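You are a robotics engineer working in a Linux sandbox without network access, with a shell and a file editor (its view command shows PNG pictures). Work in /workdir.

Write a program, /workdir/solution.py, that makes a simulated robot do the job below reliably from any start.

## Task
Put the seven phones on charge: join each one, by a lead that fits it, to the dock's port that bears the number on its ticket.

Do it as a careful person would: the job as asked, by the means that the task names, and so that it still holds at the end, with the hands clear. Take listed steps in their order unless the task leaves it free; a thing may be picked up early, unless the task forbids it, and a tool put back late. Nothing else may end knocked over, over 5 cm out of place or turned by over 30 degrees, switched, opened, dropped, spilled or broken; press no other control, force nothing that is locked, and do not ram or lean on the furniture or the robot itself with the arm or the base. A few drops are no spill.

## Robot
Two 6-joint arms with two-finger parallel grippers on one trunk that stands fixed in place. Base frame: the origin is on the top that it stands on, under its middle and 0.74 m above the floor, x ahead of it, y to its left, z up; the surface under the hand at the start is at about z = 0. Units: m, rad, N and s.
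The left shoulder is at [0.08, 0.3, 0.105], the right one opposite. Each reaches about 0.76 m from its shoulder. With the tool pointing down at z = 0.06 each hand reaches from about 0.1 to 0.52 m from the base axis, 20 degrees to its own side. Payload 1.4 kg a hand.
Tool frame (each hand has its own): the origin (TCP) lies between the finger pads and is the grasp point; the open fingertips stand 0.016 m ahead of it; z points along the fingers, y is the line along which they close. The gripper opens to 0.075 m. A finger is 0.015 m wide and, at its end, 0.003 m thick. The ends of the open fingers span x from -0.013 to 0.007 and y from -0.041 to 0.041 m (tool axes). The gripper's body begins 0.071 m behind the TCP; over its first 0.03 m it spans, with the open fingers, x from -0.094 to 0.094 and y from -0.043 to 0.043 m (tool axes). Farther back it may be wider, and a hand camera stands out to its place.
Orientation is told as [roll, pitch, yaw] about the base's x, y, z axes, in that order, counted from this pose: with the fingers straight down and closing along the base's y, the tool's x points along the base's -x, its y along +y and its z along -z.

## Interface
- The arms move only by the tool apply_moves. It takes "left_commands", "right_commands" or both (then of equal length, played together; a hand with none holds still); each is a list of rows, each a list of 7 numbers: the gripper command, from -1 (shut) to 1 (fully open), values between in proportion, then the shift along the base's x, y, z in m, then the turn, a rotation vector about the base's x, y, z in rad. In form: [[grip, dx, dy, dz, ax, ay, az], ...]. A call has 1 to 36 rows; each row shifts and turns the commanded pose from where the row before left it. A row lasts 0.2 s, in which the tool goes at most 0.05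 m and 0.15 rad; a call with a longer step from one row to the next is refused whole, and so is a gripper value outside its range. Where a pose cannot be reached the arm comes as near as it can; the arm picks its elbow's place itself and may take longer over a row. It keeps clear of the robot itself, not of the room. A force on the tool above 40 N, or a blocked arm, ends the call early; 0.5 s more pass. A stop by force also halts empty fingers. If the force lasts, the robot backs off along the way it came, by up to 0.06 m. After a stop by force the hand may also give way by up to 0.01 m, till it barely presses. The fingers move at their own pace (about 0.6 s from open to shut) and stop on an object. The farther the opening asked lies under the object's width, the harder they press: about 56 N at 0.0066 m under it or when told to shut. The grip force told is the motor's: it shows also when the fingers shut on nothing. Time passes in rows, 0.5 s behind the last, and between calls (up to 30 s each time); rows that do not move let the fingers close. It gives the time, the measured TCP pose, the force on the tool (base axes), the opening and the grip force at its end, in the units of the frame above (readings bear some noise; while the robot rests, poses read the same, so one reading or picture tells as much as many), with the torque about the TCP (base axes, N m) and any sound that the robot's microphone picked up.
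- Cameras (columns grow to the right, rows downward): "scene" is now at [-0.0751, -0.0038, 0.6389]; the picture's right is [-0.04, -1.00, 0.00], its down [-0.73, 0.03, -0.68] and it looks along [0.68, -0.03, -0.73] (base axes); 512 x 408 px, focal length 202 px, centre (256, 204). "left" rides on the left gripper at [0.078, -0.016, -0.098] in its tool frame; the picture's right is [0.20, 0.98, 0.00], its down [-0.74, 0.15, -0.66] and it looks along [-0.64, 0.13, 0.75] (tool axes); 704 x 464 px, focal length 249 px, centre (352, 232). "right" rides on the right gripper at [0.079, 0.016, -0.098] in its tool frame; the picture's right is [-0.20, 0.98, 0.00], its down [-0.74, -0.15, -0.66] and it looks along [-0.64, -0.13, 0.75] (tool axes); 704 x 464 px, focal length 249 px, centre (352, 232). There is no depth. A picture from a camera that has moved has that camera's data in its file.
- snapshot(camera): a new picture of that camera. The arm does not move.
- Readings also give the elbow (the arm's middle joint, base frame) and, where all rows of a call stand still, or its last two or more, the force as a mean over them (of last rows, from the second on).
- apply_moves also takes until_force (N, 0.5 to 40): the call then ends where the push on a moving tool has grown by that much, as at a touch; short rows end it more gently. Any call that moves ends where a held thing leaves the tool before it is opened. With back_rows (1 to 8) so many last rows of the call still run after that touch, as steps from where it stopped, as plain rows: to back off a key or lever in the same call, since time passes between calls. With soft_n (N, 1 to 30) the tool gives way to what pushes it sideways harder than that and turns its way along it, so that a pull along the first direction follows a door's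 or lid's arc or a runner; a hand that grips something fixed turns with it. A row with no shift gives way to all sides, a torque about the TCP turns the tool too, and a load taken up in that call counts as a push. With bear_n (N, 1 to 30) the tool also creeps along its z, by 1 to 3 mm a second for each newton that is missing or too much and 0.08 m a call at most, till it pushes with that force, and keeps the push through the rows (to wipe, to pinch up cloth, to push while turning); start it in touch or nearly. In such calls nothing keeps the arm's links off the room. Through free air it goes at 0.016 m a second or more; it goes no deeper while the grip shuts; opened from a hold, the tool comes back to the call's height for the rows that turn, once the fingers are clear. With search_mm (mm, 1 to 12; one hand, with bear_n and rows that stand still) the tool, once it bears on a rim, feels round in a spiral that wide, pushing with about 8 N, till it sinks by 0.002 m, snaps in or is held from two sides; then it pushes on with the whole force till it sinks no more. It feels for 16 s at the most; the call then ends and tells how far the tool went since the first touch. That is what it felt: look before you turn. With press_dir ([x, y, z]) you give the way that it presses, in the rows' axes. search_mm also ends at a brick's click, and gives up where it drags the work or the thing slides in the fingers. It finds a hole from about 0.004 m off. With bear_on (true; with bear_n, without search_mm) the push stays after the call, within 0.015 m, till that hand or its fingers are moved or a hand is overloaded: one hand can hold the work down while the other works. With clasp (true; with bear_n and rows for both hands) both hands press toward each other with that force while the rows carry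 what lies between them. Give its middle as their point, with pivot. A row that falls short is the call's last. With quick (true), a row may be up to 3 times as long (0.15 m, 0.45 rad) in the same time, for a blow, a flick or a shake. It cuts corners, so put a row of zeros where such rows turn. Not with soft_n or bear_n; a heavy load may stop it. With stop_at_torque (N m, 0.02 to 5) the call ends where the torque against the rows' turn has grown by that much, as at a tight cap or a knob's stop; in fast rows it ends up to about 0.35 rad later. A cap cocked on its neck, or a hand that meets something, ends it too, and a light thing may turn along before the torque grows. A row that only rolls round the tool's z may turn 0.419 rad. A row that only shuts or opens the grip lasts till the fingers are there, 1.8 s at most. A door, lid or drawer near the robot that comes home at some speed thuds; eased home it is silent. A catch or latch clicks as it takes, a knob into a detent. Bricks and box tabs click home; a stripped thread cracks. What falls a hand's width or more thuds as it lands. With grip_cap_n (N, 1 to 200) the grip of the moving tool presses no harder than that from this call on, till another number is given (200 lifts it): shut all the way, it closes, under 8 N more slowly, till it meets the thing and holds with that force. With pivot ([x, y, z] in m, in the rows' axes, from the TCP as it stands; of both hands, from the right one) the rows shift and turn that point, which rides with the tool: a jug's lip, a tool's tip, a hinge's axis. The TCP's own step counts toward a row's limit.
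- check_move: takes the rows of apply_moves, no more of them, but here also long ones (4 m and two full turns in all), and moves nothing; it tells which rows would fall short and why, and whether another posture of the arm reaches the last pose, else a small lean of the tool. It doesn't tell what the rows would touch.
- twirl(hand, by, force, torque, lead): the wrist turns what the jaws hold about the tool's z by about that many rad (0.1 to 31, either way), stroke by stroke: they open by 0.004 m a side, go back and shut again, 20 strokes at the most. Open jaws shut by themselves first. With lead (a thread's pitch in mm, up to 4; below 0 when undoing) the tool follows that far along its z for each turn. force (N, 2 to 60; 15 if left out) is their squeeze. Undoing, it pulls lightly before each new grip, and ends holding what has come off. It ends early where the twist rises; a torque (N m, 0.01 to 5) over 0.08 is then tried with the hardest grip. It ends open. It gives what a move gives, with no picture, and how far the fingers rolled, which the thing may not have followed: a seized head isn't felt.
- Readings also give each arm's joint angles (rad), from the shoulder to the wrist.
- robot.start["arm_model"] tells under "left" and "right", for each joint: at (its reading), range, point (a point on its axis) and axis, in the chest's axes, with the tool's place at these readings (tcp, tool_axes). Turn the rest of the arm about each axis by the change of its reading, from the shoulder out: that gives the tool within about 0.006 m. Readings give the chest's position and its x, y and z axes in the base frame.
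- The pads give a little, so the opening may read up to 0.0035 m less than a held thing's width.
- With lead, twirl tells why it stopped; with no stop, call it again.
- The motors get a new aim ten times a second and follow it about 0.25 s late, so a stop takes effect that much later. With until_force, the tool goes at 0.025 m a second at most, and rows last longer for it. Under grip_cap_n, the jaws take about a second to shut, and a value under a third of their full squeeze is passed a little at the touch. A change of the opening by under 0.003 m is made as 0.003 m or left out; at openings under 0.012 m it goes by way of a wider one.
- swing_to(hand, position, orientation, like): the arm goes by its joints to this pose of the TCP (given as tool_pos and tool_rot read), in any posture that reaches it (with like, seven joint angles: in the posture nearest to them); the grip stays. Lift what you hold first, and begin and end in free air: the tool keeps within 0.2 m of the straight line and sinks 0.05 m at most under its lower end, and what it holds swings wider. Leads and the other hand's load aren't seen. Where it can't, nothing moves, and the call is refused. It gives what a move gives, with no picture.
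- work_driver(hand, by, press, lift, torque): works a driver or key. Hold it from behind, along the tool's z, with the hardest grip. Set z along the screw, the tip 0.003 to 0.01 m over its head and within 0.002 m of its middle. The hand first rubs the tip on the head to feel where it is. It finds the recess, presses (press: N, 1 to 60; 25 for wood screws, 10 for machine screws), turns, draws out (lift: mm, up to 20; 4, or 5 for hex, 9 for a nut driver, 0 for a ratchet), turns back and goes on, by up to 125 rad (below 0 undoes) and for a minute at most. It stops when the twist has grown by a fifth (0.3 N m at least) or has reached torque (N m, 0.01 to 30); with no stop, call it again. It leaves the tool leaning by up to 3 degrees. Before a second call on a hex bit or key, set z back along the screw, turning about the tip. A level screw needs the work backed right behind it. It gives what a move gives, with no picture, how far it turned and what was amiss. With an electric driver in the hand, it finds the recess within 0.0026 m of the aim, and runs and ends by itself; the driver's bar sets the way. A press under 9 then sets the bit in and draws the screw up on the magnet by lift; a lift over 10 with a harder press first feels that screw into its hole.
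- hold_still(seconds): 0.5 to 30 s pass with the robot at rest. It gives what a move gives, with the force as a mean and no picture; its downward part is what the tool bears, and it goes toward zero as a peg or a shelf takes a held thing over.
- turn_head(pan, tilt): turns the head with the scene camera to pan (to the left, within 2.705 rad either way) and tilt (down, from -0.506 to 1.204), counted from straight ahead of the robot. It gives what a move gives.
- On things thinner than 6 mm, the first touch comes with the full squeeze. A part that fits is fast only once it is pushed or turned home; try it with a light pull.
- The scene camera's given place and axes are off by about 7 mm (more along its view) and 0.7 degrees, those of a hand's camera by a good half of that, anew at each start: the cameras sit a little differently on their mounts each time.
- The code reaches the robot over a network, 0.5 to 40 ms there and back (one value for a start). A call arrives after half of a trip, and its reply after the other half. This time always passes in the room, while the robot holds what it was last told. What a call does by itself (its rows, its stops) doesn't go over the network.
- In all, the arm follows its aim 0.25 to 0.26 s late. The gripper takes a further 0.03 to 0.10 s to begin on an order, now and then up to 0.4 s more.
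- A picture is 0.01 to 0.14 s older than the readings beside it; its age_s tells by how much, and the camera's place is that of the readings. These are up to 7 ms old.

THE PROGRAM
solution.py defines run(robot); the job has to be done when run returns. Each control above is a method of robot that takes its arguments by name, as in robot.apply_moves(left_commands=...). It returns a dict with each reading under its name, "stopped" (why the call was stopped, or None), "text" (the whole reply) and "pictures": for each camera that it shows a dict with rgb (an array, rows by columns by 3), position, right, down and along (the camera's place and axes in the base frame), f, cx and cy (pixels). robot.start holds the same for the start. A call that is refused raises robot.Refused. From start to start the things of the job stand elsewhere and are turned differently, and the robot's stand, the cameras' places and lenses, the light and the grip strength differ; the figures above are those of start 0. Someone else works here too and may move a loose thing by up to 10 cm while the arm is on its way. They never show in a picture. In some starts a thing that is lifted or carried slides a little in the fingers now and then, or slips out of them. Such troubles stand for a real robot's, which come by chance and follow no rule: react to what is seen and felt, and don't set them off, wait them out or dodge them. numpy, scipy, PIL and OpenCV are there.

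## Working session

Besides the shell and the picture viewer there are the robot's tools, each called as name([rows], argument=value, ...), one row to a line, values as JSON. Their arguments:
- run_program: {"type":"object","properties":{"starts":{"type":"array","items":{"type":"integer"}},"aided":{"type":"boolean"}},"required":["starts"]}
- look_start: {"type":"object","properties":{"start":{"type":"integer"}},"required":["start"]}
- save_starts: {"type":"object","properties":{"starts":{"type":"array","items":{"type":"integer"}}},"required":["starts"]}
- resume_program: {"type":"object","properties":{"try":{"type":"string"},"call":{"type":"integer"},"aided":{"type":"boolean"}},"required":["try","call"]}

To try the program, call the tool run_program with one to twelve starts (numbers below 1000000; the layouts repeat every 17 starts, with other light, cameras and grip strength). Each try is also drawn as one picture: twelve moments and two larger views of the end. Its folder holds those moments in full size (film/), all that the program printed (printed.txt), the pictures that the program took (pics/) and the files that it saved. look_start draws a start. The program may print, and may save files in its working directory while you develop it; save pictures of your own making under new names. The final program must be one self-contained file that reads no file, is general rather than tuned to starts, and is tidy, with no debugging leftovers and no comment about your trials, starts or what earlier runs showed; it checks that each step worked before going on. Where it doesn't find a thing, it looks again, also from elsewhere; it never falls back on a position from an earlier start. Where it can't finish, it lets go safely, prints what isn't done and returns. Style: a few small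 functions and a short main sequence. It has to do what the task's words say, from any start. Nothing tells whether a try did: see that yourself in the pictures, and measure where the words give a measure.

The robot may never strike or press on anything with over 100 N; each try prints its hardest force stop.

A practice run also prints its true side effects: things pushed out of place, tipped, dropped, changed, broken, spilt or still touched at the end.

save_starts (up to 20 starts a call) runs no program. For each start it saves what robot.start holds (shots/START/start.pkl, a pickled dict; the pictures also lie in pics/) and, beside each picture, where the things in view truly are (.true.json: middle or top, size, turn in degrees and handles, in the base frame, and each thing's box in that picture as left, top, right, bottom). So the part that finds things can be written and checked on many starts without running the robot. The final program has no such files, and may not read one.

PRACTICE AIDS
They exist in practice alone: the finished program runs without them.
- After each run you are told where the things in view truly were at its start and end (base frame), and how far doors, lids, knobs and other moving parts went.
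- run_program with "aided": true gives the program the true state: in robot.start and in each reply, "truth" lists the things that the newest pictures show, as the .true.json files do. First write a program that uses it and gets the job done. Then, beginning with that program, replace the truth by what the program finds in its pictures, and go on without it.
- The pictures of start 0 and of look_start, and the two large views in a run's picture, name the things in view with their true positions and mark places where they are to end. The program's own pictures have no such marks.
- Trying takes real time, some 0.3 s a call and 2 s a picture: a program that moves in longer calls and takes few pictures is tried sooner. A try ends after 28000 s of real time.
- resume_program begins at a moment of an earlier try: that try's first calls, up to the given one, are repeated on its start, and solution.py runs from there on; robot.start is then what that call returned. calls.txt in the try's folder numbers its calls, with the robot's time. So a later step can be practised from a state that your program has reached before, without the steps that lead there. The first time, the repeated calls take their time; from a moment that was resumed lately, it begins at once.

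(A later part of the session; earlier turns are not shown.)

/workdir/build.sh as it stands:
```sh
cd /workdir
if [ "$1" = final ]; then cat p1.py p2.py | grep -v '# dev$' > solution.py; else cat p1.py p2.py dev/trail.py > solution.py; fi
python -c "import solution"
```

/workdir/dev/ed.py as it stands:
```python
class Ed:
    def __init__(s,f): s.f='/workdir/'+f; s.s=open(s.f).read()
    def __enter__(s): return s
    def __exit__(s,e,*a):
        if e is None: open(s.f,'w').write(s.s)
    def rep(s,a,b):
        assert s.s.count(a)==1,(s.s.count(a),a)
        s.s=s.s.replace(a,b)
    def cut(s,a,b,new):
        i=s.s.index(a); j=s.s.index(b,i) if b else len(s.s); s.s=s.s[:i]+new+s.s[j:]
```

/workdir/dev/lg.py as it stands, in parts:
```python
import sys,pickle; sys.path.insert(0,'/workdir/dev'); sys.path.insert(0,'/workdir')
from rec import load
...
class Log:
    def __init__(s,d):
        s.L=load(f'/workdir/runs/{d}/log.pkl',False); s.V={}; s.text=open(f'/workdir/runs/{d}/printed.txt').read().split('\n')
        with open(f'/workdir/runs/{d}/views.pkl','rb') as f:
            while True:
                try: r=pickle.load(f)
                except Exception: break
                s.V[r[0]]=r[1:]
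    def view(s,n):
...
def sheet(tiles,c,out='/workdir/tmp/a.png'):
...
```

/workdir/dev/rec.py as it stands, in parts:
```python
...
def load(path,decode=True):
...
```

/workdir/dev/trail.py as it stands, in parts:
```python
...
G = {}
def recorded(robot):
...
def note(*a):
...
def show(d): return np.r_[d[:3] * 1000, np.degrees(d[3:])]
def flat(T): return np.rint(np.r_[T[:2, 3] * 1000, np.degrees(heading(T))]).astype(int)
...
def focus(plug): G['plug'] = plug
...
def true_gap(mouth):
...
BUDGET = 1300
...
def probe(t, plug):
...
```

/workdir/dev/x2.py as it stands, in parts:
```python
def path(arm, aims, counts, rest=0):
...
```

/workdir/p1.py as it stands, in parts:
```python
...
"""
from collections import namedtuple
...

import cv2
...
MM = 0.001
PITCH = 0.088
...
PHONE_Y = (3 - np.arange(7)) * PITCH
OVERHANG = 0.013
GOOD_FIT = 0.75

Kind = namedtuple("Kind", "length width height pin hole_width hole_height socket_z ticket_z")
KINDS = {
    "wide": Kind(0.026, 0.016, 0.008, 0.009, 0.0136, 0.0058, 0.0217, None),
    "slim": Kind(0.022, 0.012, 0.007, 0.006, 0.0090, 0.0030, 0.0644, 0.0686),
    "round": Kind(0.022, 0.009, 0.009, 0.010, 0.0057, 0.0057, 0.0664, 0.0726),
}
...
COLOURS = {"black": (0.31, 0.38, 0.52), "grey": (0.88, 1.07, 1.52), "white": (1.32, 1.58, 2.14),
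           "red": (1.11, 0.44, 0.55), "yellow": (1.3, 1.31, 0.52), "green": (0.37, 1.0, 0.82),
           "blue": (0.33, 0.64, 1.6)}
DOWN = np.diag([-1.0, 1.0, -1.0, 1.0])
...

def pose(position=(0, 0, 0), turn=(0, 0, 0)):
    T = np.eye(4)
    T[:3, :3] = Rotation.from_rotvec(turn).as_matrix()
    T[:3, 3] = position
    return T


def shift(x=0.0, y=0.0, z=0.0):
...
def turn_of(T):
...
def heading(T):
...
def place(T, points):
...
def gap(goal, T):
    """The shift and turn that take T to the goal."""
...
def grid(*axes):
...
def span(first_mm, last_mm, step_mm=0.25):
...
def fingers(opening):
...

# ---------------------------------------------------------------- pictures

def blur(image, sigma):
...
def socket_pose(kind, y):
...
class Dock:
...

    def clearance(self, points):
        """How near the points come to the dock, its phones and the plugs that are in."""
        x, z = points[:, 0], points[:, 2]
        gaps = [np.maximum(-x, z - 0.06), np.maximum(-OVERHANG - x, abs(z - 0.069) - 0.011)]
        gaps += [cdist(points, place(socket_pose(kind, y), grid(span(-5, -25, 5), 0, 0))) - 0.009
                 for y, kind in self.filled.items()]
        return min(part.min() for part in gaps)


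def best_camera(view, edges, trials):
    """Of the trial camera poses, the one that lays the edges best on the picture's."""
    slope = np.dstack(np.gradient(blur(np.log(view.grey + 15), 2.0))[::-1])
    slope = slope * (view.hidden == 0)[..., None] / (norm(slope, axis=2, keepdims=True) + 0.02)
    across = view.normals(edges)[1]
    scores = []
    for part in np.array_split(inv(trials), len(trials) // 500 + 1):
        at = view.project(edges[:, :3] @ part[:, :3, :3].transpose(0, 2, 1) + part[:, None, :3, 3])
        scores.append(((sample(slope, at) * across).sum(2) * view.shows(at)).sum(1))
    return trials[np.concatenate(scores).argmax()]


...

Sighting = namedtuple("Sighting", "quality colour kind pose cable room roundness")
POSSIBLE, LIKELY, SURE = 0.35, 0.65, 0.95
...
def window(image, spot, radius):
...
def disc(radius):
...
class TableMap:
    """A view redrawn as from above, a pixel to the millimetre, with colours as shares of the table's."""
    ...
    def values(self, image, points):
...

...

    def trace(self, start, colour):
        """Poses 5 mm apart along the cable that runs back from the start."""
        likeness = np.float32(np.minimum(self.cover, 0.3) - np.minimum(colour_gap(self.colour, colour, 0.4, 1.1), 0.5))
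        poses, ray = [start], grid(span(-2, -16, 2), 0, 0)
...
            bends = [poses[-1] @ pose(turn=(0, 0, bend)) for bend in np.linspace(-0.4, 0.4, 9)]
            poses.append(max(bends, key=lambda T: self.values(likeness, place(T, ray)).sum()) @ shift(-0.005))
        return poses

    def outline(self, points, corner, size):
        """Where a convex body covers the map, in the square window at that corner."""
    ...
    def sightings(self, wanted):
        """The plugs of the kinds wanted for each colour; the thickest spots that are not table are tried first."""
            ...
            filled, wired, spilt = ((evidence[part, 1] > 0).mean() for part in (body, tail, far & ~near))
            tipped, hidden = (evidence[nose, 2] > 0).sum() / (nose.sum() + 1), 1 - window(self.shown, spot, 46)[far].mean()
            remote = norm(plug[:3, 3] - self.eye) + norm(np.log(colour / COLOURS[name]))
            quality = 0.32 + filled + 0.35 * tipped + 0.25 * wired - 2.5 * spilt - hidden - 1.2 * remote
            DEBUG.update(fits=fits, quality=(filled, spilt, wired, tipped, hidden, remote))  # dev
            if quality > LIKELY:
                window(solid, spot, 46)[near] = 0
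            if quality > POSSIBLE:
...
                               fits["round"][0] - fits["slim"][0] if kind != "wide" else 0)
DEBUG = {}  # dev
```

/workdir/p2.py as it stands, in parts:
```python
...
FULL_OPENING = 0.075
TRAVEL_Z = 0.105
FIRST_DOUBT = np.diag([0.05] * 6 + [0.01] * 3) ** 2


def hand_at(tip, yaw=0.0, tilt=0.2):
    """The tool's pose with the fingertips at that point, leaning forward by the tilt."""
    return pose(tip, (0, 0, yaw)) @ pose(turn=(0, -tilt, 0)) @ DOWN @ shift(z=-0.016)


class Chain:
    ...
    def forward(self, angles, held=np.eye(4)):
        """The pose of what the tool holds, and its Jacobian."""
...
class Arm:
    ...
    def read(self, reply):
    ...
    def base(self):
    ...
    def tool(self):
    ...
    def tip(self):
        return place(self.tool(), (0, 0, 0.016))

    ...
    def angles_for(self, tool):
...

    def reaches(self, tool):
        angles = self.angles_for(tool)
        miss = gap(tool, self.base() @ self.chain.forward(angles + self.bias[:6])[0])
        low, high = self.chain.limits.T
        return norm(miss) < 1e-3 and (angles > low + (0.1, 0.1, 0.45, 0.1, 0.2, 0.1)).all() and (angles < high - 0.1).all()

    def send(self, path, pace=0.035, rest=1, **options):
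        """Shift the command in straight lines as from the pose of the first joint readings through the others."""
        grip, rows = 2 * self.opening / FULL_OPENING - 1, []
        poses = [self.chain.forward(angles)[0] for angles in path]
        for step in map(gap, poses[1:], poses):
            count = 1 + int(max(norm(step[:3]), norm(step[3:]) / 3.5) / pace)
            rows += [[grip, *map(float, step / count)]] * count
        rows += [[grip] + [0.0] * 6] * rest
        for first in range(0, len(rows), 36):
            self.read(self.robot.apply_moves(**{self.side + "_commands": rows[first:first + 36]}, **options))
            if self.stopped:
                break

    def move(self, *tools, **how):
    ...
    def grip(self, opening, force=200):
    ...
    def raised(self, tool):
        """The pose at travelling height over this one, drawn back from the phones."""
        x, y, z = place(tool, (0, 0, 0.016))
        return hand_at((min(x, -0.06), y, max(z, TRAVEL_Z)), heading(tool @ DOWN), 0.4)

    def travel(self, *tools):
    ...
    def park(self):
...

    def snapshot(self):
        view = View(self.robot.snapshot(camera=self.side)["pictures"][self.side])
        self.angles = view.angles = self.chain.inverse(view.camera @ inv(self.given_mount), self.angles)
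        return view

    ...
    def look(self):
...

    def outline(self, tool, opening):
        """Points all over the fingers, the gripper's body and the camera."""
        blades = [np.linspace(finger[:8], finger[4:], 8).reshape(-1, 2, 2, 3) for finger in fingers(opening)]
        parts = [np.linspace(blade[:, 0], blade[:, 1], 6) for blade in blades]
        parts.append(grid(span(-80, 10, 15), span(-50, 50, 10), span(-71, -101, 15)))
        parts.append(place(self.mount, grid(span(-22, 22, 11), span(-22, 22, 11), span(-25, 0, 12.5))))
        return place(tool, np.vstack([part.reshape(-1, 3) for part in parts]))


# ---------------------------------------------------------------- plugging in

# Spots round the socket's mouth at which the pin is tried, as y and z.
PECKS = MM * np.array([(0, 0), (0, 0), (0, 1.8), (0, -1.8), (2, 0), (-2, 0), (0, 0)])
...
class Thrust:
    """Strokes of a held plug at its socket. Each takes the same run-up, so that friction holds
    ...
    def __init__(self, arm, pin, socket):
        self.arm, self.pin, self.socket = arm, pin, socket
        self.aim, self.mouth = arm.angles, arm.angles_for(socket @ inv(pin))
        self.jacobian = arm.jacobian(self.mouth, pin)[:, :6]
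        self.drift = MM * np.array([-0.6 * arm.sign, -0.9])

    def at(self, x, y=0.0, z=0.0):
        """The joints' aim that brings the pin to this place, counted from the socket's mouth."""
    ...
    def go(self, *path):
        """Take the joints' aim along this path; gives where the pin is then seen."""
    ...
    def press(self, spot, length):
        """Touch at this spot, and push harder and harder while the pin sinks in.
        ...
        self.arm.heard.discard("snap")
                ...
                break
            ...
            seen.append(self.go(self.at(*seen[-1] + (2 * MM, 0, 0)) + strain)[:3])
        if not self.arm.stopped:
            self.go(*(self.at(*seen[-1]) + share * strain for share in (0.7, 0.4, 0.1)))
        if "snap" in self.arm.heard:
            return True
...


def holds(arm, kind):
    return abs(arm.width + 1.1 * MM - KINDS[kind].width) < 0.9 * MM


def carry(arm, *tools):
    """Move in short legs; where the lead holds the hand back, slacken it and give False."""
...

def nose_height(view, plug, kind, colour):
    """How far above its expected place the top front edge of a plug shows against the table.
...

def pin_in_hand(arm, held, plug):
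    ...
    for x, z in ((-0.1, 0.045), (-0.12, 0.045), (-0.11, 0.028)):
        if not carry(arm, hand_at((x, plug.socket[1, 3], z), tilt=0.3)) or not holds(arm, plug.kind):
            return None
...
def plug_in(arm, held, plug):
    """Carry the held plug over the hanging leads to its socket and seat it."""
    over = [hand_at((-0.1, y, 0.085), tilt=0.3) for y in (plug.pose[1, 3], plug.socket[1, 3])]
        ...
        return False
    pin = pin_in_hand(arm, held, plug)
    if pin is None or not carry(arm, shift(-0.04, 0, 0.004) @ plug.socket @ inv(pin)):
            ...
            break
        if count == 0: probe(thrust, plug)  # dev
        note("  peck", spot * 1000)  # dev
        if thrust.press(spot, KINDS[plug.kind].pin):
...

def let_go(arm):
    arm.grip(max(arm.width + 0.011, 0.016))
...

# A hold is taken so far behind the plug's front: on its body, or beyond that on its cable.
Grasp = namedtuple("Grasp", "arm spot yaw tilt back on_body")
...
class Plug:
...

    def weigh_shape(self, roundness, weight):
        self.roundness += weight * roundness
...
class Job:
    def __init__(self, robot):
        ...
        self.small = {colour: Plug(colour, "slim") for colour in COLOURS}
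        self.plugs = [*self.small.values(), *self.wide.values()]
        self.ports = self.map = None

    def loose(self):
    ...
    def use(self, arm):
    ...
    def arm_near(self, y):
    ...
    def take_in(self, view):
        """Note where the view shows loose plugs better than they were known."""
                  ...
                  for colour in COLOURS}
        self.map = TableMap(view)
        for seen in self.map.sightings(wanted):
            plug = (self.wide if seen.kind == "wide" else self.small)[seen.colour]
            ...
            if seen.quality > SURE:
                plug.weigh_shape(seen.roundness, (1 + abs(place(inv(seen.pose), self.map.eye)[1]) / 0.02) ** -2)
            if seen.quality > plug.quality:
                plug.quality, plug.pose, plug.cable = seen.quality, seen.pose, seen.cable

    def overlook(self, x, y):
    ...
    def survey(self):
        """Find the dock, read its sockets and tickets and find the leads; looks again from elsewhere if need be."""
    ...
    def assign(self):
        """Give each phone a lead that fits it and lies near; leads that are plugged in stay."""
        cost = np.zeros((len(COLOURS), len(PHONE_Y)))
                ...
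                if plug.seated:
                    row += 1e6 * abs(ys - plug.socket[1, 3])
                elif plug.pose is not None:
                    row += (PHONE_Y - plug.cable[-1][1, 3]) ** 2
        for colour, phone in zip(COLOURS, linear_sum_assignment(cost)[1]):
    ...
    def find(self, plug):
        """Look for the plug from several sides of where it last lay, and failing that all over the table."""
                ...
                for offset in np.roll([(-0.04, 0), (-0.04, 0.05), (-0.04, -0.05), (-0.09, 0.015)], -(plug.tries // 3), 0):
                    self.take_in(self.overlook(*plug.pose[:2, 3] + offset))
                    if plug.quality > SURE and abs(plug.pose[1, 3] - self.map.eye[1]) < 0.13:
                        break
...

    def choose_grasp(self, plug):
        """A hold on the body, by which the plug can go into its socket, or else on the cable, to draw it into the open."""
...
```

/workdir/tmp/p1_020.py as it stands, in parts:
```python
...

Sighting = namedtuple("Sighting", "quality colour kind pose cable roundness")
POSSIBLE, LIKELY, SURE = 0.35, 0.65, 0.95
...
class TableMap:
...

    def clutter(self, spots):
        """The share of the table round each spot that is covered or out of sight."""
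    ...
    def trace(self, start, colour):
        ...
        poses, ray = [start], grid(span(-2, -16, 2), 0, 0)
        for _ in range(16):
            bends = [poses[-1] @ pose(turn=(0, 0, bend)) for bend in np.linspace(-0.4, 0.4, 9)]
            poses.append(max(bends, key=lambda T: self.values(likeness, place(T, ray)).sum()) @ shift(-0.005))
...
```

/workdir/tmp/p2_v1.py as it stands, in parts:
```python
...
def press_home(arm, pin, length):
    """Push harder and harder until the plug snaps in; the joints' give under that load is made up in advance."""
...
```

```bash
cd /workdir && cp p1.py tmp/p1_020.py && cp p2.py tmp/p2_020.py && PYTHONPATH=dev python - <<'E'
from ed import Ed
with Ed('p1.py') as e:
    e.rep('"quality colour kind pose cable roundness")','"quality colour kind pose cable room roundness")')
    e.cut('    def clutter(self, spots):','    def trace(self','''    def room(self, spot, own, cable):
        """A function that tells how far points lie from all things but this plug and its cable."""
        free = np.uint8(blur(self.cover, 0.8) < 0.2)
        free[-53:] = window(free, spot, 46)[own] = 1
        cv2.polylines(free, [np.int32([(T[:3, 3] - self.origin)[1::-1] / MM for T in cable])], False, 1, 10)
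        distance = cv2.distanceTransform(cv2.morphologyEx(free, cv2.MORPH_CLOSE, disc(1)), cv2.DIST_L2, 5)
        return partial(self.values, MM * np.where(self.shown, distance, np.minimum(distance, 15)))

''')
    e.rep('from collections import namedtuple\n','from collections import namedtuple\nfrom functools import partial\n')
    e.rep('for _ in range(16):\n            bends','for _ in range(19):\n            bends')
    e.cut('                yield Sighting(quality','DEBUG = {}','''                cable = self.trace(plug @ shift(-KINDS[kind].length), colour)
                yield Sighting(quality, name, kind, plug, cable, self.room(spot, near, cable),
                               fits["round"][0] - fits["slim"][0] if kind != "wide" else 0)
''')
E
bash build.sh; cat > tmp/rm.py <<'E'
import sys; sys.path.insert(0,'/workdir/dev')
from lg import *
tiles=[]
for d in sys.argv[1:]:
    lg=Log(d); ks=[k for k in range(1,24) if lg.L[k][0]=='snapshot' and 'scene' not in lg.L[k][2]['pictures']][:8]
    import pickle
    recs=[]
    with open(f'runs/{d}/views.pkl','rb') as f:
        for i in range(8): recs.append(pickle.load(f))
    best={}
    for k in ks:
        v=lg.view(k); p=lg.L[k][2]['pictures'][v.side]
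        same=[r for r in recs if r[1]==v.side]; order=sorted([j for j in ks if v.side in lg.L[j][2]['pictures']],key=lambda j:lg.L[j][2]['pictures'][v.side]['position'][1])
        v.camera=sorted(same,key=lambda r:r[3][1,3])[order.index(k)][3]
        m=TableMap(v)
        for s in m.sightings({c:['wide','slim','round'] for c in COLOURS}):
            key=(s.colour,s.kind=='wide')
            if key not in best or s.quality>best[key][0].quality: best[key]=(s,m)
    out=[]
    for key,(s,m) in sorted(best.items(),key=lambda kv:-kv[1][0].pose[1,3]):
        K=KINDS[s.kind]; r=s.room(place(s.pose,[(-.006,0,0),(.003-K.length,0,0)]))*1e3-K.width*500; rc=s.room(np.array(s.cable)[4:16,:3,3])*1e3
        out.append('%s%s q%.2f %d/%d/%d'%(s.colour[:4],s.kind[0].upper(),s.quality,*r,rc.max()))
        if r.min()<9 or s.quality<.9:
            c=np.int32((place(s.pose,(-.03,0,0))-m.origin)[:2]/MM); im=np.pad(m.colour,((80,80),(80,80),(0,0)))[c[0]+15:c[0]+135,c[1]+40:c[1]+120]
            im=cv2.resize(np.uint8(np.clip(im*(170,145,110),0,255))[::-1,::-1,::-1],None,fx=2,fy=2).copy()
            cv2.putText(im,d[9:]+out[-1][:5],(2,12),0,.45,(0,0,0),1); cv2.putText(im,out[-1][6:],(2,232),0,.45,(0,0,0),1); tiles.append(im)
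    print(d,len(out),' | '.join(out))
sheet(tiles,10)
E
python tmp/rm.py 020_start{1,2,6,10,11,4} 015_start{0,9,12}
```

```text
020_start1 14 whitW q0.99 22/22/37 | whitS q1.01 20/21/51 | redW q1.04 25/26/39 | redS q0.99 24/24/39 | greyW q1.40 27/27/39 | greyR q1.18 25/25/33 | blueW q1.09 49/39/38 | blueS q1.02 24/24/40 | blacW q1.24 5/15/27 | blacS q1.27 8/2/17 | yellW q0.80 23/25/38 | yellR q0.95 26/26/39 | greeW q1.22 36/30/40 | greeS q1.07 25/25/39
020_start2 14 whitW q1.33 24/25/37 | whitS q1.29 26/25/36 | redW q1.15 26/25/37 | redS q1.14 22/21/44 | greyW q1.07 23/28/39 | greyR q1.06 24/28/19 | blueW q1.11 5/17/28 | blueS q1.17 10/3/29 | blacW q1.02 22/16/14 | blacS q1.07 24/21/12 | yellW q1.09 25/26/39 | yellR q1.14 23/24/39 | greeW q1.21 25/25/40 | greeS q1.12 21/21/40
020_start6 14 whitW q0.96 11/2/12 | redW q1.17 40/32/39 | whitS q1.36 9/9/13 | redS q1.16 22/23/34 | greyW q1.18 36/30/39 | greyR q1.20 24/25/34 | blueW q1.21 3/9/17 | blueS q1.29 3/6/29 | blacW q1.39 25/25/41 | blacS q1.36 22/23/38 | yellW q1.09 26/26/41 | yellS q0.89 16/3/32 | greeW q1.33 25/25/34 | greeS q1.35 25/25/39
020_start10 14 whitW q1.43 25/25/41 | whitS q1.39 24/24/37 | redW q1.28 24/25/37 | redS q1.22 22/22/39 | greyW q1.24 19/28/40 | blueW q1.26 10/2/23 | greyR q0.98 28/29/31 | blueS q1.26 14/16/36 | blacW q1.11 22/23/38 | blacS q1.10 26/26/39 | yellW q1.08 26/27/35 | yellR q1.11 8/8/17 | greeW q0.96 60/43/29 | greeS q0.91 25/25/39
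020_start11 14 whitW q1.15 27/26/36 | whitS q1.28 24/22/24 | redW q0.91 11/24/37 | redS q1.07 21/21/37 | greyW q1.24 27/27/38 | greyR q1.23 27/27/38 | blueW q1.22 17/11/14 | blueS q1.34 7/4/20 | blacW q1.20 24/25/25 | blacS q1.19 24/25/37 | yellW q1.16 26/27/40 | yellR q1.20 24/24/39 | greeW q1.13 7/22/40 | greeS q1.11 26/26/39
020_start4 14 whitW q1.38 26/27/41 | whitS q1.46 6/6/25 | redW q0.91 25/25/38 | redS q1.06 23/25/39 | greyW q1.24 34/28/39 | greyR q1.18 26/26/39 | blueW q1.30 24/36/33 | blueS q1.23 31/21/20 | blacW q1.20 25/25/31 | blacS q1.24 22/23/39 | yellW q1.36 24/25/41 | yellR q1.24 26/26/38 | greeW q1.21 25/25/40 | greeS q1.14 23/22/39
015_start0 14 whitW q1.45 26/26/48 | whitS q1.48 24/26/39 | redW q1.06 40/33/37 | redS q0.98 26/25/37 | greyW q1.22 33/25/31 | greyR q1.16 23/20/29 | blueW q1.24 31/22/26 | blacW q1.23 5/4/11 | blueS q1.21 25/20/11 | blacS q1.29 16/18/28 | yellW q1.16 30/35/96 | yellS q0.98 5/3/22 | greeW q1.16 24/26/18 | greeS q1.27 24/24/38Traceback (most recent call last):
  File "/workdir/tmp/rm.py", line 14, in <module>
    v.camera=sorted(same,key=lambda r:r[3][1,3])[order.index(k)][3]
             ~~~~~~~~~~~~~~~~~~~~~~~~~~~~~~~~~~~^^^^^^^^^^^^^^^^
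IndexError: list index out of range
```

View /workdir/tmp/a.png

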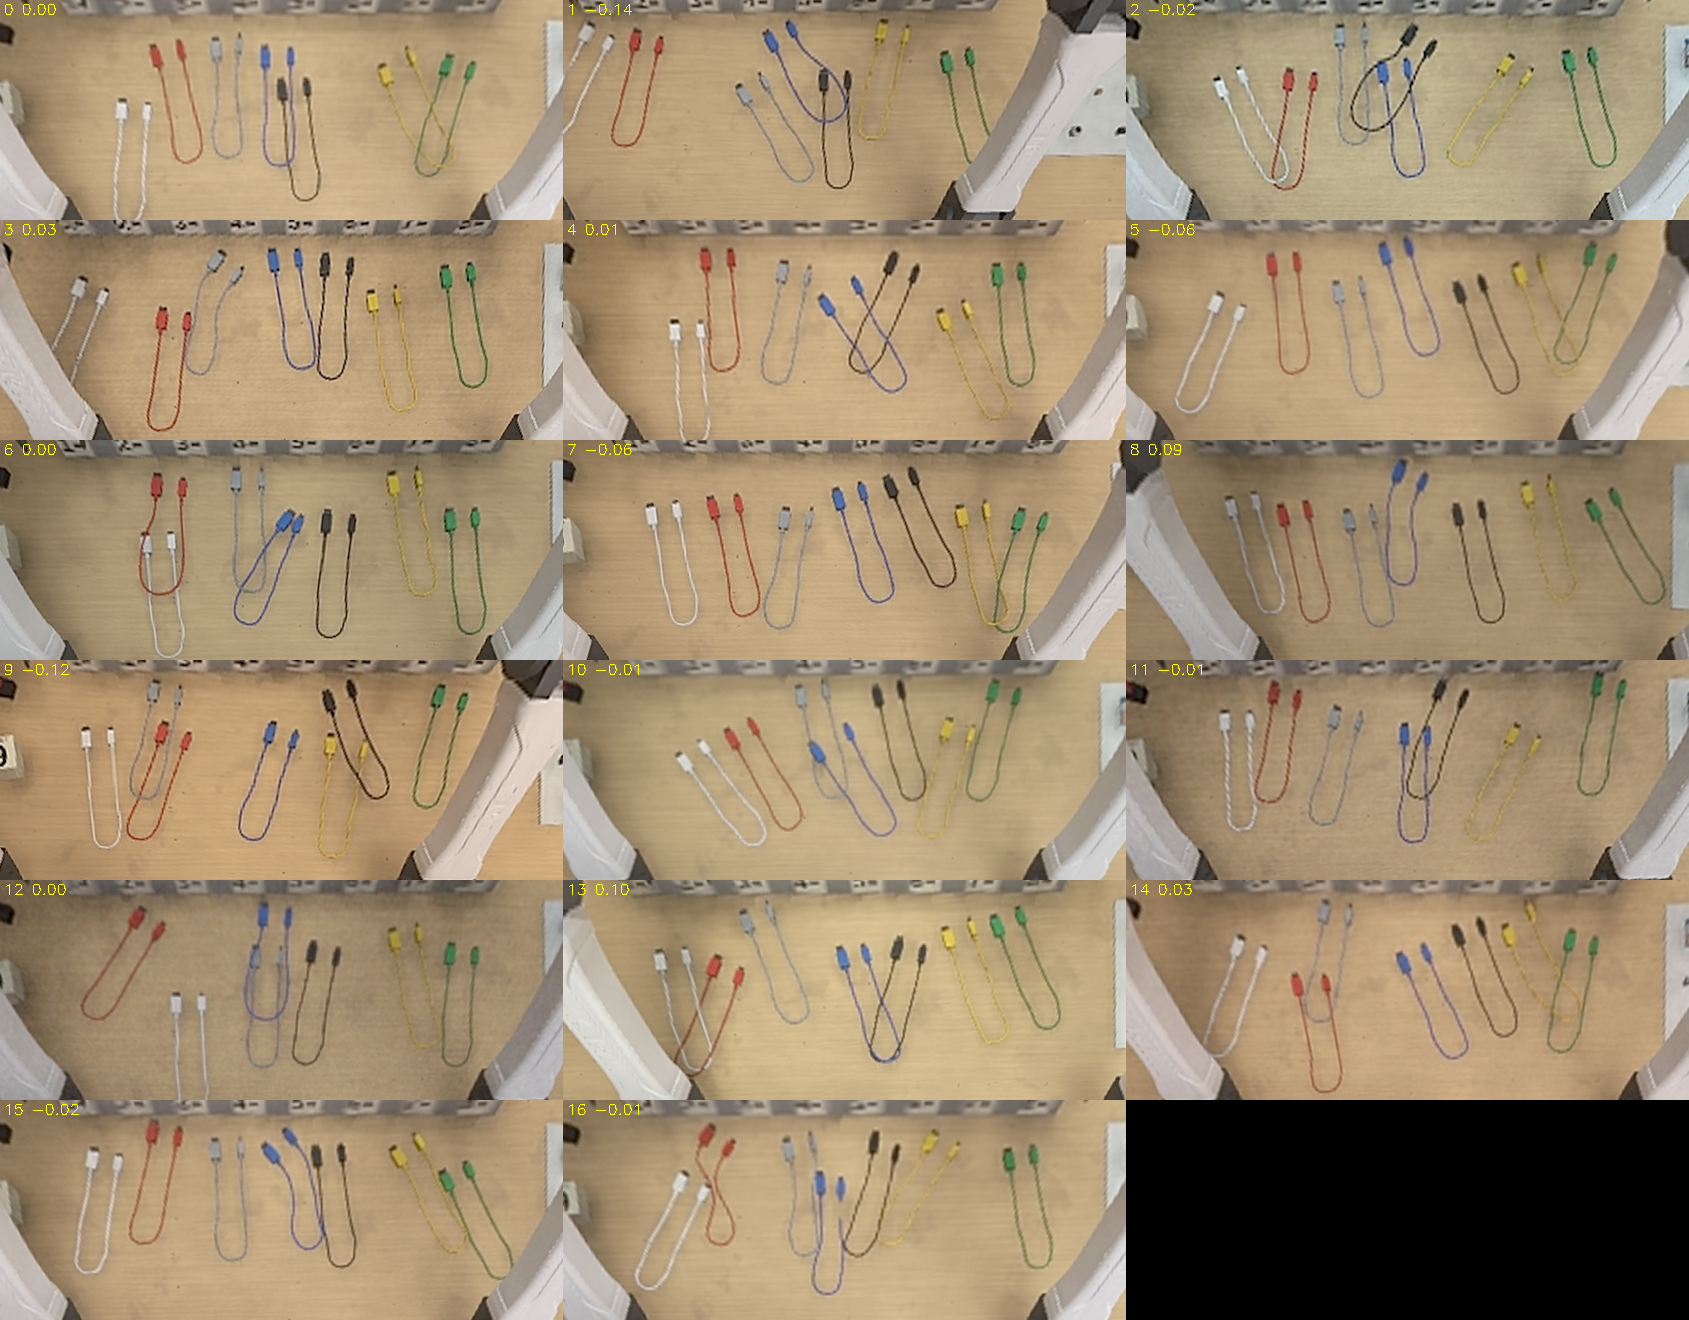

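```bash
cd /workdir && python tmp/rm.py 020_start{1,2,6,10,11,4} 015_start0 >/dev/null
```

```text
(no output)
```

View /workdir/tmp/a.png

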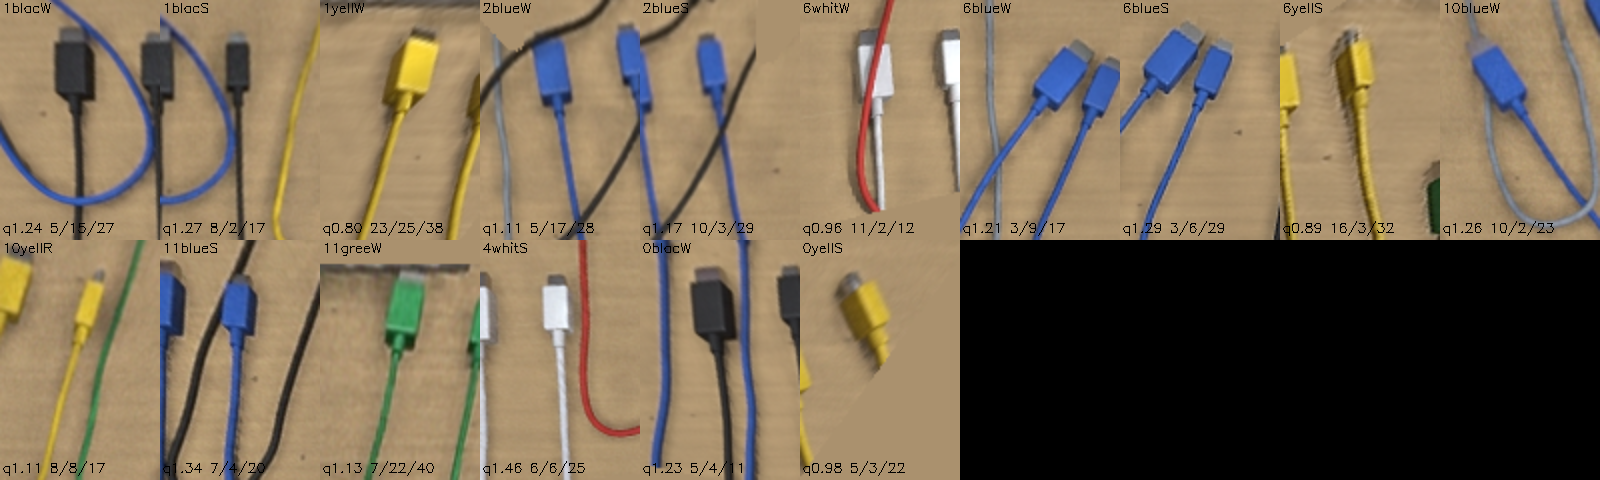

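```bash
cd /workdir && PYTHONPATH=dev python - <<'E'
from ed import Ed
with Ed('p1.py') as e:
    e.rep('from functools import partial\n','from functools import partial\nfrom itertools import product\n')
    e.cut('    def clearance(self, points):','def best_camera','''    def clearance(self, points):
        """How near the points come to the dock, its phones and the plugs that are in, and how near to their cables."""
        x, z, back = points[:, 0], points[:, 2], span(5, 85, 10)
        hard, soft = [np.maximum(-x, z - 0.06).min(), np.maximum(-OVERHANG - x, abs(z - 0.069) - 0.011).min()], [1]
        droop = 1 - (np.maximum(back - 0.025, 0) / 0.11) ** 1.5
        for y, kind in self.filled.items():
            lead = place(socket_pose(kind, y), grid(-back, 0, 0))
            gaps = cdist(points, np.c_[lead[:, :2], lead[:, 2] * droop]).min(0)
            hard.append(gaps[:3].min() - 0.008)
            soft.append(gaps.min() - 0.003)
        return min(hard), min(soft)

    def leads_between(self, *ys):
        """The heights of the leads that hang between these places."""
        return [KINDS[kind].socket_z for y, kind in self.filled.items() if min(ys) - 0.01 < y < max(ys) + 0.01]


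''')
with Ed('p2.py') as e:
    e.rep('TRAVEL_Z = 0.105\n','TRAVEL_Z = 0.105\nTIP = (0, 0, 0.016)\n')
    e.rep('DOWN @ shift(z=-0.016)','DOWN @ inv(pose(TIP))')
    e.rep('return place(self.tool(), (0, 0, 0.016))','return place(self.tool(), TIP)')
    e.cut('    def reaches(self, tool):','    def send(','''    def reaches(self, tool):
        """Whether the joints can take this pose, with the camera clear of the arm's own foot."""
        x, y, z = (inv(self.base()) @ tool @ self.mount)[:3, 3] - self.chain.points[0] * (1, 1, 0)
        if x < 0.092 and abs(y) < 0.135 and z < 0.16:
            return False
        angles = self.angles_for(tool)
        miss = gap(tool, self.base() @ self.chain.forward(angles + self.bias[:6])[0])
        low, high = self.chain.limits.T
        return norm(miss) < 1e-3 and (angles > low + (0.1, 0.1, 0.45, 0.1, 0.2, 0.1)).all() and (angles < high - 0.1).all()

''')
    e.rep('''        x, y, z = place(tool, (0, 0, 0.016))
        return hand_at((min(x, -0.06), y,''','''        x, y, z = place(tool, TIP)
        return hand_at((np.clip(x, -0.17, -0.06), y,''')
    e.cut('    def outline(self, tool, opening):','# ---------------------------------------------------------------- plugging in','''    def outline(self, opening):
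        """Points all over the fingers, the gripper's body and the camera, in the tool's frame."""
        blades = [np.linspace(finger[:8], finger[4:], 8).reshape(-1, 2, 2, 3) for finger in fingers(opening)]
        parts = [np.linspace(blade[:, 0], blade[:, 1], 6) for blade in blades]
        parts.append(grid(span(-80, 10, 15), span(-50, 50, 10), span(-71, -101, 15)))
        parts.append(place(self.mount, grid(span(-22, 22, 11), span(-22, 22, 11), span(-25, 0, 12.5))))
        return np.vstack([part.reshape(-1, 3) for part in parts])


''')
    e.rep('np.array([-0.6 * arm.sign, -0.9])','np.array([-0.3 * arm.sign, -1.3])')
    e.rep('''        if not self.arm.stopped:
            self.go(*(self.at(*seen[-1]) + share * strain for share in (0.7, 0.4, 0.1)))
        if "snap"''','''        self.ease(seen[-1], strain)
        if "snap"''')
    e.rep('''

def holds(arm, kind):''','''
    def press_again(self):
        strain = self.strain(0.105, 0, 0)
        self.ease(self.go(*(self.at(2 * MM) + share * strain for share in (0.4, 0.7, 1)))[:3], strain)

    def ease(self, where, strain):
        if not self.arm.stopped:
            self.go(*(self.at(*where) + share * strain for share in (0.7, 0.4, 0.1)))


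def holds(arm, kind):''')
    e.rep('''def nose_height(view''','''def ferry(arm, goal):
    """Lift what the hand holds, and carry it to the goal over the leads that hang between."""
    start, end = arm.tip(), place(goal, TIP)
    path = [shift(np.clip(-0.065 - start[0], -0.03, 0), 0, 0.015) @ arm.tool()]
    if heights := arm.dock.leads_between(start[1], end[1]):
        path += [shift(*(-0.1, y, max(heights) + 0.02) - end) @ goal for y in (start[1], end[1])]
    return carry(arm, *path, goal)


def nose_height(view''')
    e.rep('''        if not carry(arm, hand_at((x, plug.socket[1, 3], z), tilt=0.3)) or not holds(arm, plug.kind):''','''        bring = carry if heights else ferry
        if not bring(arm, hand_at((x, plug.lane, z), tilt=0.3)) or not holds(arm, plug.kind):''')
    e.cut('''    """Carry the held plug over the hanging''','    pin = pin_in_hand','''    """Carry the held plug to its socket and seat it."""
''')
    e.rep('        if count == 0: probe(thrust, plug)  # dev\n','')
    e.rep('''def let_go(arm):''','''def press_home(arm, plug):
    """Take hold of a plug that was put in and push it home again; False if it is no longer there."""
    length, width = KINDS[plug.kind][:2]
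    hand = hand_at(place(plug.socket, (0.002 - length, 0, -MM)), tilt=UPRIGHT)
    arm.opening = width + 0.014
    arm.travel(shift(-0.016, 0, 0.025) @ hand)
    for near in (shift(-0.008, 0, 0.008) @ hand, hand, hand, hand):
        arm.look()
        if norm(gap(hand, arm.tool())[:3]) < 1.5 * MM:
            break
        arm.move(near, pace=0.004, rest=0)
    note("  astride", show(gap(arm.tool(), hand)), "true", true_gap(plug.socket))  # dev
    arm.grip(0)
    arm.look()
    note("  gripped", show(gap(arm.tool(), hand)), arm.width, "true", true_gap(plug.socket))  # dev
    if abs(arm.width - width) > 3 * MM:
        return False
    Thrust(arm, inv(arm.tool()) @ plug.socket, plug.socket).press_again()
    return True


def let_go(arm):''')
    e.rep('''# Spots round the socket's mouth''','''# At this tilt the fingers' front edges stand upright, and so clear the phones.
UPRIGHT = 0.72
# Spots round the socket's mouth''')
    e.cut('# A hold is taken so far','    def weigh_shape','''class Grasp(namedtuple("Grasp", "arm spot back width yaw tilt")):
    """A hold so far behind the plug's front: on its body, or beyond that on its cable."""

    def hand(self, height):
        return hand_at((*self.spot[:2, 3], height), heading(self.spot) + self.yaw, self.tilt)

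    def on_body(self):
        return self.width > CABLE

    def can_insert(self):
        return self.on_body() and self.tilt == UPRIGHT and abs(self.yaw) < 1


class Plug:
    """One end of a lead."""

    def __init__(self, colour, kind):
        self.colour, self.kind = colour, kind
        self.pose = self.cable = self.room = self.socket = None
        self.quality, self.roundness, self.weight = LIKELY, 0.0, 1e-9
        self.seated = self.checked = False
        self.tries = self.misses = self.moves = self.checks = 0

    @property
    def lane(self):
        return self.socket[1, 3]

    def middle(self):
        return place(self.pose, (-0.015, 0, 0))

''')
    e.rep('self.plugs = [*self.small.values(), *self.wide.values()]\n        self.ports = self.map = None','self.plugs = [*self.wide.values(), *self.small.values()]\n        self.ports, self.random = None, np.random.default_rng(0)')
    e.rep('''        self.map = TableMap(view)
        for seen in self.map.sightings(wanted):''','''        for seen in TableMap(view).sightings(wanted):''')
    e.rep('place(inv(seen.pose), self.map.eye)[1]','(inv(seen.pose) @ view.camera)[1, 3]')
    e.rep('plug.quality, plug.pose, plug.cable = seen.quality, seen.pose, seen.cable','plug.quality, plug.pose, plug.cable, plug.room = seen.quality, seen.pose, seen.cable, seen.room')
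    e.rep('''                    row += 1e6 * abs(ys - plug.socket[1, 3])
                elif plug.pose is not None:
                    row += (PHONE_Y - plug.cable[-1][1, 3]) ** 2''','''                    row += 1e6 * abs(ys - plug.lane)
                elif plug.pose is not None:
                    row += (self.ports - plug.pose[1, 3]) ** 2''')
    e.rep('"""Give each phone a lead that fits it and lies near;','"""Give each phone a lead that fits it and lies near its port;')
    e.rep('''                    self.take_in(self.overlook(*plug.pose[:2, 3] + offset))
                    if plug.quality > SURE and abs(plug.pose[1, 3] - self.map.eye[1]) < 0.13:''','''                    self.take_in(view := self.overlook(*plug.pose[:2, 3] + offset))
                    if plug.quality > SURE and abs(plug.pose - view.camera)[1, 3] < 0.1:''')
    e.cut('    def choose_grasp(self, plug):',None,'''    def drawback(self, plug, grasp):
        """How poor a hold is: it should have room, spare the hanging leads and serve to plug in."""
        hard, soft = self.dock.clearance(place(grasp.hand(0), grasp.arm.outline(grasp.width + 0.011)))
        room = plug.room(grasp.spot[:3, 3]) - max(grasp.width, 0.012) / 2
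        crowding = 2 * max(0, 5 - room / MM) + 0.5 * max(0, 3 - soft / MM) + 100 * (hard < 3 * MM)
        oddness = 4 * (not grasp.can_insert()) + 50 * grasp.back + 3 * abs(grasp.yaw) - 2 * grasp.tilt
        return crowding + oddness + (grasp.arm is not self.arm_near((plug.pose[1, 3] + plug.lane) / 2))

    def choose_grasp(self, plug):
        """The best hold within reach; after misses, chance has more and more say."""
        length, width = KINDS[plug.kind][:2]
        spots = [(plug.pose @ shift(0.003 - length), length - 0.003, width)]
        spots += [(plug.cable[step], length + 0.005 * step, CABLE) for step in range(4, 16, 2)]
        grasps = [Grasp(arm, *spot, yaw, tilt) for arm, spot, yaw, tilt
                  in product(self.arms, spots, (0, 0.4, -0.4, np.pi), (UPRIGHT, 0.45, 0.1))]
        drawbacks = np.array([self.drawback(plug, grasp) for grasp in grasps])
        chance = self.random.uniform(0, 5 * min(plug.misses, 3), len(grasps))
        for index in np.argsort(drawbacks + chance)[:(drawbacks < 80).sum()]:
            grasp, hand = grasps[index], grasps[index].hand(0)
            if grasp.arm.reaches(hand) and grasp.arm.reaches(grasp.arm.raised(hand)):
                note("  drawback", drawbacks[index].round(1), "room", round(1e3 * float(plug.room(grasp.spot[:3, 3]) - grasp.width / 2)))  # dev
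                return grasp
        return None

    def pick(self, plug, grasp):
        """Take the hold; gives the plug's pose in the tool's frame. The fingers come down shut, so that no hanging
        lead gets between them, open as far as there is room, and spread if they come to stand on something."""
        arm = self.use(grasp.arm)
        opening = np.clip(2 * plug.room(grasp.spot[:3, 3]) - 0.008, max(grasp.width + 0.007, 0.013), grasp.width + 0.013)
        arm.opening = 0
        arm.travel(grasp.hand(0.045))
        arm.look()
        arm.move(grasp.hand(0.016), pace=0.01)
        arm.grip(float(opening))
        arm.look()
        arm.move(grasp.hand(0.011), grasp.hand(0), pace=0.003, rest=0)
        for again in range(3):
            arm.look()
            note("  down", show(gap(arm.tool(), grasp.hand(0))))  # dev
            if arm.tip()[2] < 0.0042:
                break
            if again == 1:
                arm.grip(arm.opening + 0.008)
            arm.move(grasp.hand(-0.001), pace=0.003, rest=0)
        arm.grip(0, 200 if grasp.on_body() else 5)
        arm.look()
        lying = pose((*grasp.spot[:2, 3], KINDS[plug.kind].height / 2), (0, 0, heading(grasp.spot) + grasp.yaw))
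        held = inv(arm.tool() @ DOWN) @ lying @ shift(grasp.back)
        note("  held", show(gap(held, np.eye(4))), "width", arm.width, "tip z", arm.tip()[2].round(4))  # dev
        return DOWN @ pose(held[:3, 3] * (1, 0, 1), turn_of(held) * (0, 1, 0))

    def rank(self, plug):
        """The order of work: from left to right, a phone's end soon after its dock end. Leads whose ends have to
        cross far come last, as their loops cover much; a plug that keeps failing waits for the rest."""
        port, phone = self.wide[plug.colour].lane, self.small[plug.colour].lane
        if phone - port > PITCH:
            return plug.tries // 5, 1, port, plug.kind != "wide"
        return plug.tries // 5, 0, -port if plug.kind == "wide" else -min(phone, port - 0.7 * PITCH)

    def in_the_way(self, plug):
        """The loose plugs that this one's lead would cover once it is in."""
        return [other for other in self.loose() if other is not plug and other.pose is not None
                and other.moves < 4 and abs(other.middle()[1] - plug.lane) < 0.03]

    def free_spots(self, plug, y):
        """Places near y for the plug to lie: bare, and off the leads that hang or will hang before its turn."""
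        spots = grid(span(-80, -125, 15), y + span(-132, 132, 4)).reshape(-1, 2)
        room = plug.room(spots[:, None] + grid(span(-20, 20, 10), 0)).min(1)
        costs = np.maximum(0, 4 - room / 0.005) + norm(spots - (-0.08, y), axis=1) / 0.06 + 9 * (abs(spots[:, 1]) > 0.362)
        costs += [0.5 * len(self.dock.leads_between(y, to)) for to in spots[:, 1]]
        for other in self.plugs:
            weight = 1 if other.seated or other is self.next_plug() else 0.3 * (self.rank(other) < self.rank(plug))
            costs += weight * (other is not plug) * np.maximum(0, 7 - abs(spots[:, 1] - other.lane) / 0.006)
        return spots[np.argsort(costs)[:60]]

    def lay_down(self, plug, grasp, on_edge):
        """Put what the hand holds on a free spot, pointing at the dock if it can; a plug on its edge is tipped over."""
        arm = grasp.arm
        yaws = np.array([1.4, 1.1, 0.8]) * -np.sign(heading(plug.pose)) if grasp.yaw > 1 else [0]
        lean = pose(turn=(0.65 * on_edge * self.random.choice((-1, 1)), 0, 0))
        hands = (shift(x + 0.015 - grasp.back, y, 0.004) @ lean @ hand_at((0, 0, 0), yaw, grasp.tilt - 0.2 * on_edge)
                 for x, y in self.free_spots(plug, arm.tip()[1]) for yaw in yaws)
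        hand = next(filter(arm.reaches, hands), grasp.hand(0.004))
        note("  lay", flat(hand @ shift(z=0.016) @ DOWN), "edge" * int(on_edge))  # dev
        ferry(arm, shift(z=0.014) @ hand)
        arm.move(shift(z=hand[2, 3] - arm.tool()[2, 3]) @ arm.tool(), pace=0.004)

    def handle(self, plug, insert):
        """Pick the plug up and put it into its socket, or else on a better place."""
        grasp = self.choose_grasp(plug)
        note("==", plug.colour, plug.kind, "try" if insert else "park", plug.tries, flat(plug.pose), "to", flat(plug.socket), "q%.2f" % plug.quality, grasp and (grasp.arm.side, round(grasp.yaw, 1), grasp.tilt, round(grasp.back * 1000), grasp.on_body()))  # dev
        if not grasp:
            return
        arm, held = grasp.arm, self.pick(plug, grasp)
        if grasp.on_body() and plug.kind != "wide" and (holds(arm, "round") or holds(arm, "slim")):
            plug.weigh_shape(100 if holds(arm, "round") else -100, 3)
            self.assign()
        firm = holds(arm, plug.kind) if grasp.on_body() else 0.4 * MM < arm.width < CABLE
        on_edge = grasp.on_body() and not firm and abs(arm.width + 1.1 * MM - KINDS[plug.kind].height) < 0.7 * MM
        plug.misses = 0 if firm else plug.misses + 1
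        ready = insert and firm and grasp.can_insert() and arm.tip()[2] < 0.0058 and arm.reaches(plug.socket @ inv(held))
        if ready and plug_in(arm, held, plug):
            plug.seated, self.dock.filled[plug.lane] = True, plug.kind
            note("SEATED", plug.colour, plug.kind)  # dev
        elif firm or on_edge:
            self.lay_down(plug, grasp, on_edge)
            plug.pose = pose(arm.tip() + (grasp.back, 0, 0))
        let_go(arm)

    def connect(self, plug):
        """One step toward getting the plug in: clear its lane of another plug, or try it."""
        blocker = next(iter(self.in_the_way(plug)), None)
        focus(blocker or plug)  # dev
        found = self.find(blocker or plug)
        if not found: note("==", (blocker or plug).colour, (blocker or plug).kind, "notfound")  # dev
        self.assign()
        if blocker:
            blocker.moves += 1
            if found and blocker in self.in_the_way(plug):
                self.handle(blocker, False)
        elif not self.in_the_way(plug):
            if found:
                self.handle(plug, True)
            plug.tries += 1
        self.doubt(plug)

    def doubt(self, plug):
        """Work on this plug may have loosened its neighbours."""
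        for other in self.plugs:
            other.checked &= abs(other.lane - plug.lane) > 0.2

    def check(self, plug):
        arm = self.use(self.arm_near(plug.lane))
        arm.heard.clear()
        focus(plug); note("== check", plug.colour, plug.kind)  # dev
        plug.seated = press_home(arm, plug)
        let_go(arm)
        if "pop" in arm.heard:
            self.doubt(plug)
        plug.checked, plug.checks = plug.seated, plug.checks + 1
        if not plug.seated:
            note("MISSING")  # dev
            del self.dock.filled[plug.lane]
            plug.pose = shift(-0.08, plug.lane)

    def next_plug(self):
        return min((plug for plug in self.loose() if plug.tries < 12), default=None, key=self.rank)

    def next_check(self):
        return next((plug for plug in self.plugs if plug.seated and not plug.checked and plug.checks < 5), None)


def run(robot):
    robot = recorded(robot)  # dev
    job = Job(robot)
    if job.survey():
        job.assign()
        while plug := job.next_plug() or job.next_check():
            (job.check if plug.seated else job.connect)(plug)
            if G["t"] > BUDGET: break  # dev
    for y in (0.264, 0.088, -0.088, -0.264): job.overlook(-0.13, y)  # dev
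    for arm in job.arms:
        arm.park()
    for plug in job.loose():
        print(f"Not done: the {plug.kind} plug of the {plug.colour} lead is not in.")
    note("END", 14 - len(job.loose()), "\\n" * 3000)  # dev
''')
with Ed('p1.py') as e:
    e.rep('OVERHANG = 0.013\n','OVERHANG = 0.013\nCABLE = 0.0038\n')
E
bash build.sh; sed -i 's/^BUDGET = .*/BUDGET = 1300/' dev/trail.py; cat tmp/u9.py | head -30; ls dev
```

```text
import sys,re; sys.path.insert(0,'dev')
from lg import *
L=Log('016_start0'); tiles=[]
for n in (96,98,99): print(n,np.array(L.L[n][1]['left_commands'])[:,1:4].sum(0)*1000,L.L[n][2]['left_tool_pos'],L.L[n][2]['left_wrist_force'])
for n in (95,97,100): print(n,show(gap(L.true(n,'white',True),np.eye(4)))); tiles.append(crop(L.view(n),(352,260),(110,80),2,str(n)))
print(*[l for l in L.text if l[:3] in ('93 ','95 ','97 ','100') and ('look' in l or 'white' in l)],sep='\n')
L=Log('016_start9')
for n in (109,113,131): tiles.append(crop(L.view(n),(352,260),(55,40),4,str(n)))
sheet(tiles,3)
__pycache__
ed.py
exp.py
kin.py
lg.py
rec.py
trail.py
vis.py
x1.py
x2.py
x3.py
x4.py
x5.py
```

```bash
cd /workdir && PYTHONPATH=dev python - <<'E'
from ed import Ed
with Ed('p2.py') as e:
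    e.rep('def lay_down(self, plug, grasp, on_edge):','def lay_down(self, plug, grasp, near, on_edge):')
    e.rep('for x, y in self.free_spots(plug, arm.tip()[1]) for yaw','for x, y in self.free_spots(plug, arm.tip()[1], near) for yaw')
    e.rep('''    def free_spots(self, plug, y):
        """Places near y for the plug to lie:''','''    def free_spots(self, plug, y, near):
        """Places for the plug now at y to lie:''')
    e.rep('norm(spots - (-0.08, y), axis=1)','norm(spots - (-0.08, near), axis=1)')
    e.rep('self.lay_down(plug, grasp, on_edge)','self.lay_down(plug, grasp, np.clip(plug.lane, *arm.tip()[1] + insert * np.array([-0.06, 0.06])), on_edge)')
    e.rep('''                self.handle(plug, True)
            plug.tries += 1''','''                self.handle(plug, True)
            elif plug.checks:
                self.check(plug)
            plug.tries += 1''')
    e.rep('''        if not plug.seated:
            note("MISSING")  # dev
''','''        self.dock.filled[plug.lane] = plug.kind
        if not plug.seated:
            note("MISSING")  # dev
''')
E
cat > tmp/sum.py <<'E'
import re,sys,glob,numpy as np
def arrs(l): return [np.array(x.replace(',',' ').split(),float) for x in re.findall(r'\[([-\d\. ,e]+)\]',l)]
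quiet='-q' in sys.argv
for d in sorted(sum([glob.glob(f'runs/{a}' if 'start' in a else f'runs/{a}_start*') for a in sys.argv[1:] if a[0]!='-'],[]),key=lambda d:int(d.split('start')[1])):
    T=open(d+'/printed.txt').read(); out=[]; prev=None
    for m,part in zip(re.findall(r'(\d+) \d+s == ',T),T.split(' == ')[1:]):
        L=part.split('\n'); w=L[0].split(); a=arrs(L[0]); body=True
        if w[0]=='check': s='c'+w[1][:4]+w[2][0].upper()
        else:
            s=f"{w[0][:4]}{w[1][0].upper()}"
            if not a: s+=' NOTFOUND'
            else:
                s+='(%d,%d,%d)'%tuple(a[0])+'P'*(w[2]=='park')
                if L[0].endswith('None'): s+='NOGRASP'
                else:
                    g=re.sub(r"np\.\w+\(|[()' ]",'',L[0][L[0].index("('"):]).split(','); body='True' in g[4]
                    s+=('' if body else 'tug'+g[3])+('' if float(g[1])==0 else 'y'+g[1])+('' if g[2]=='0.72' else 't'+g[2])
        for l in L:
            if ' held [' in l:
                wd=float(l.split('width')[1].split()[0])*1e3; z=float(l.split('tip z')[1].split()[0])*1e3
                if z>4.8 or (abs(wd-{'w':14.8,'s':11.2,'r':8}[w[1][0]])>.35 if body else not .4<wd<3.8): s+=f' w{wd:.1f}z{z:.1f}'
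            if ' nose ' in l and abs(float(l.split()[3])-1)>1.6: t=arrs(l); s+=' n'+l.split()[3]+(f'/t{t[0][2]:.1f}' if t else '')
            if ' lag ' in l and np.linalg.norm(arrs(l)[0][:3])>20: s+=' LAG%d'%np.linalg.norm(arrs(l)[0][:3])
            if '!!' in l and ('heard: snap' not in l or w[0]=='check' or 'pop' in l): s+=' !'+l.split()[0]+('blk' if 'blocked' in l else 'reach' if 'reach' in l else 'FORCE' if 'force' in l else 'left' if 'left the tool' in l else l.split('!!')[1][6:40].replace('heard: ','').strip())
            if ' lay ' in l: s+=' lay%d,%d'%tuple(arrs(l)[0][:2])
            for k in ('sweep','edge','sunk','MISSING'):
                if ' '+k in l: s+=' '+k.upper()
        s=re.sub(r'( !\d+reach| SWEEP){4,}',' STUCK',s)
        p=part.count(' peck '); s+=f' p{p}' if p>1 or p and 'SEATED' not in part else ''
        s+=' OK' if 'SEATED' in part else ''
        if quiet and re.fullmatch(r'\S+\)( p2)? OK',s): out.append(s.split('(')[0]+'+'); prev=None; continue
        if re.fullmatch(r'c\S+',s): out.append('c+'); prev=None; continue
        k=re.sub(r'\(.*?\)','',s)
        if k==prev: out[-1]+='"'
        else: out.append(m+':'+s)
        prev=k
    e=re.search(r'(\d+ \d+s) END (\d+)',T)
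    print(d[5:],e and f'END {e.group(2)} in {e.group(1)}',' | '.join(out).replace('+ | ','+ ').replace('c+ ','c').replace('c+','c'))
E
bash build.sh
```

```text
(no output)
```

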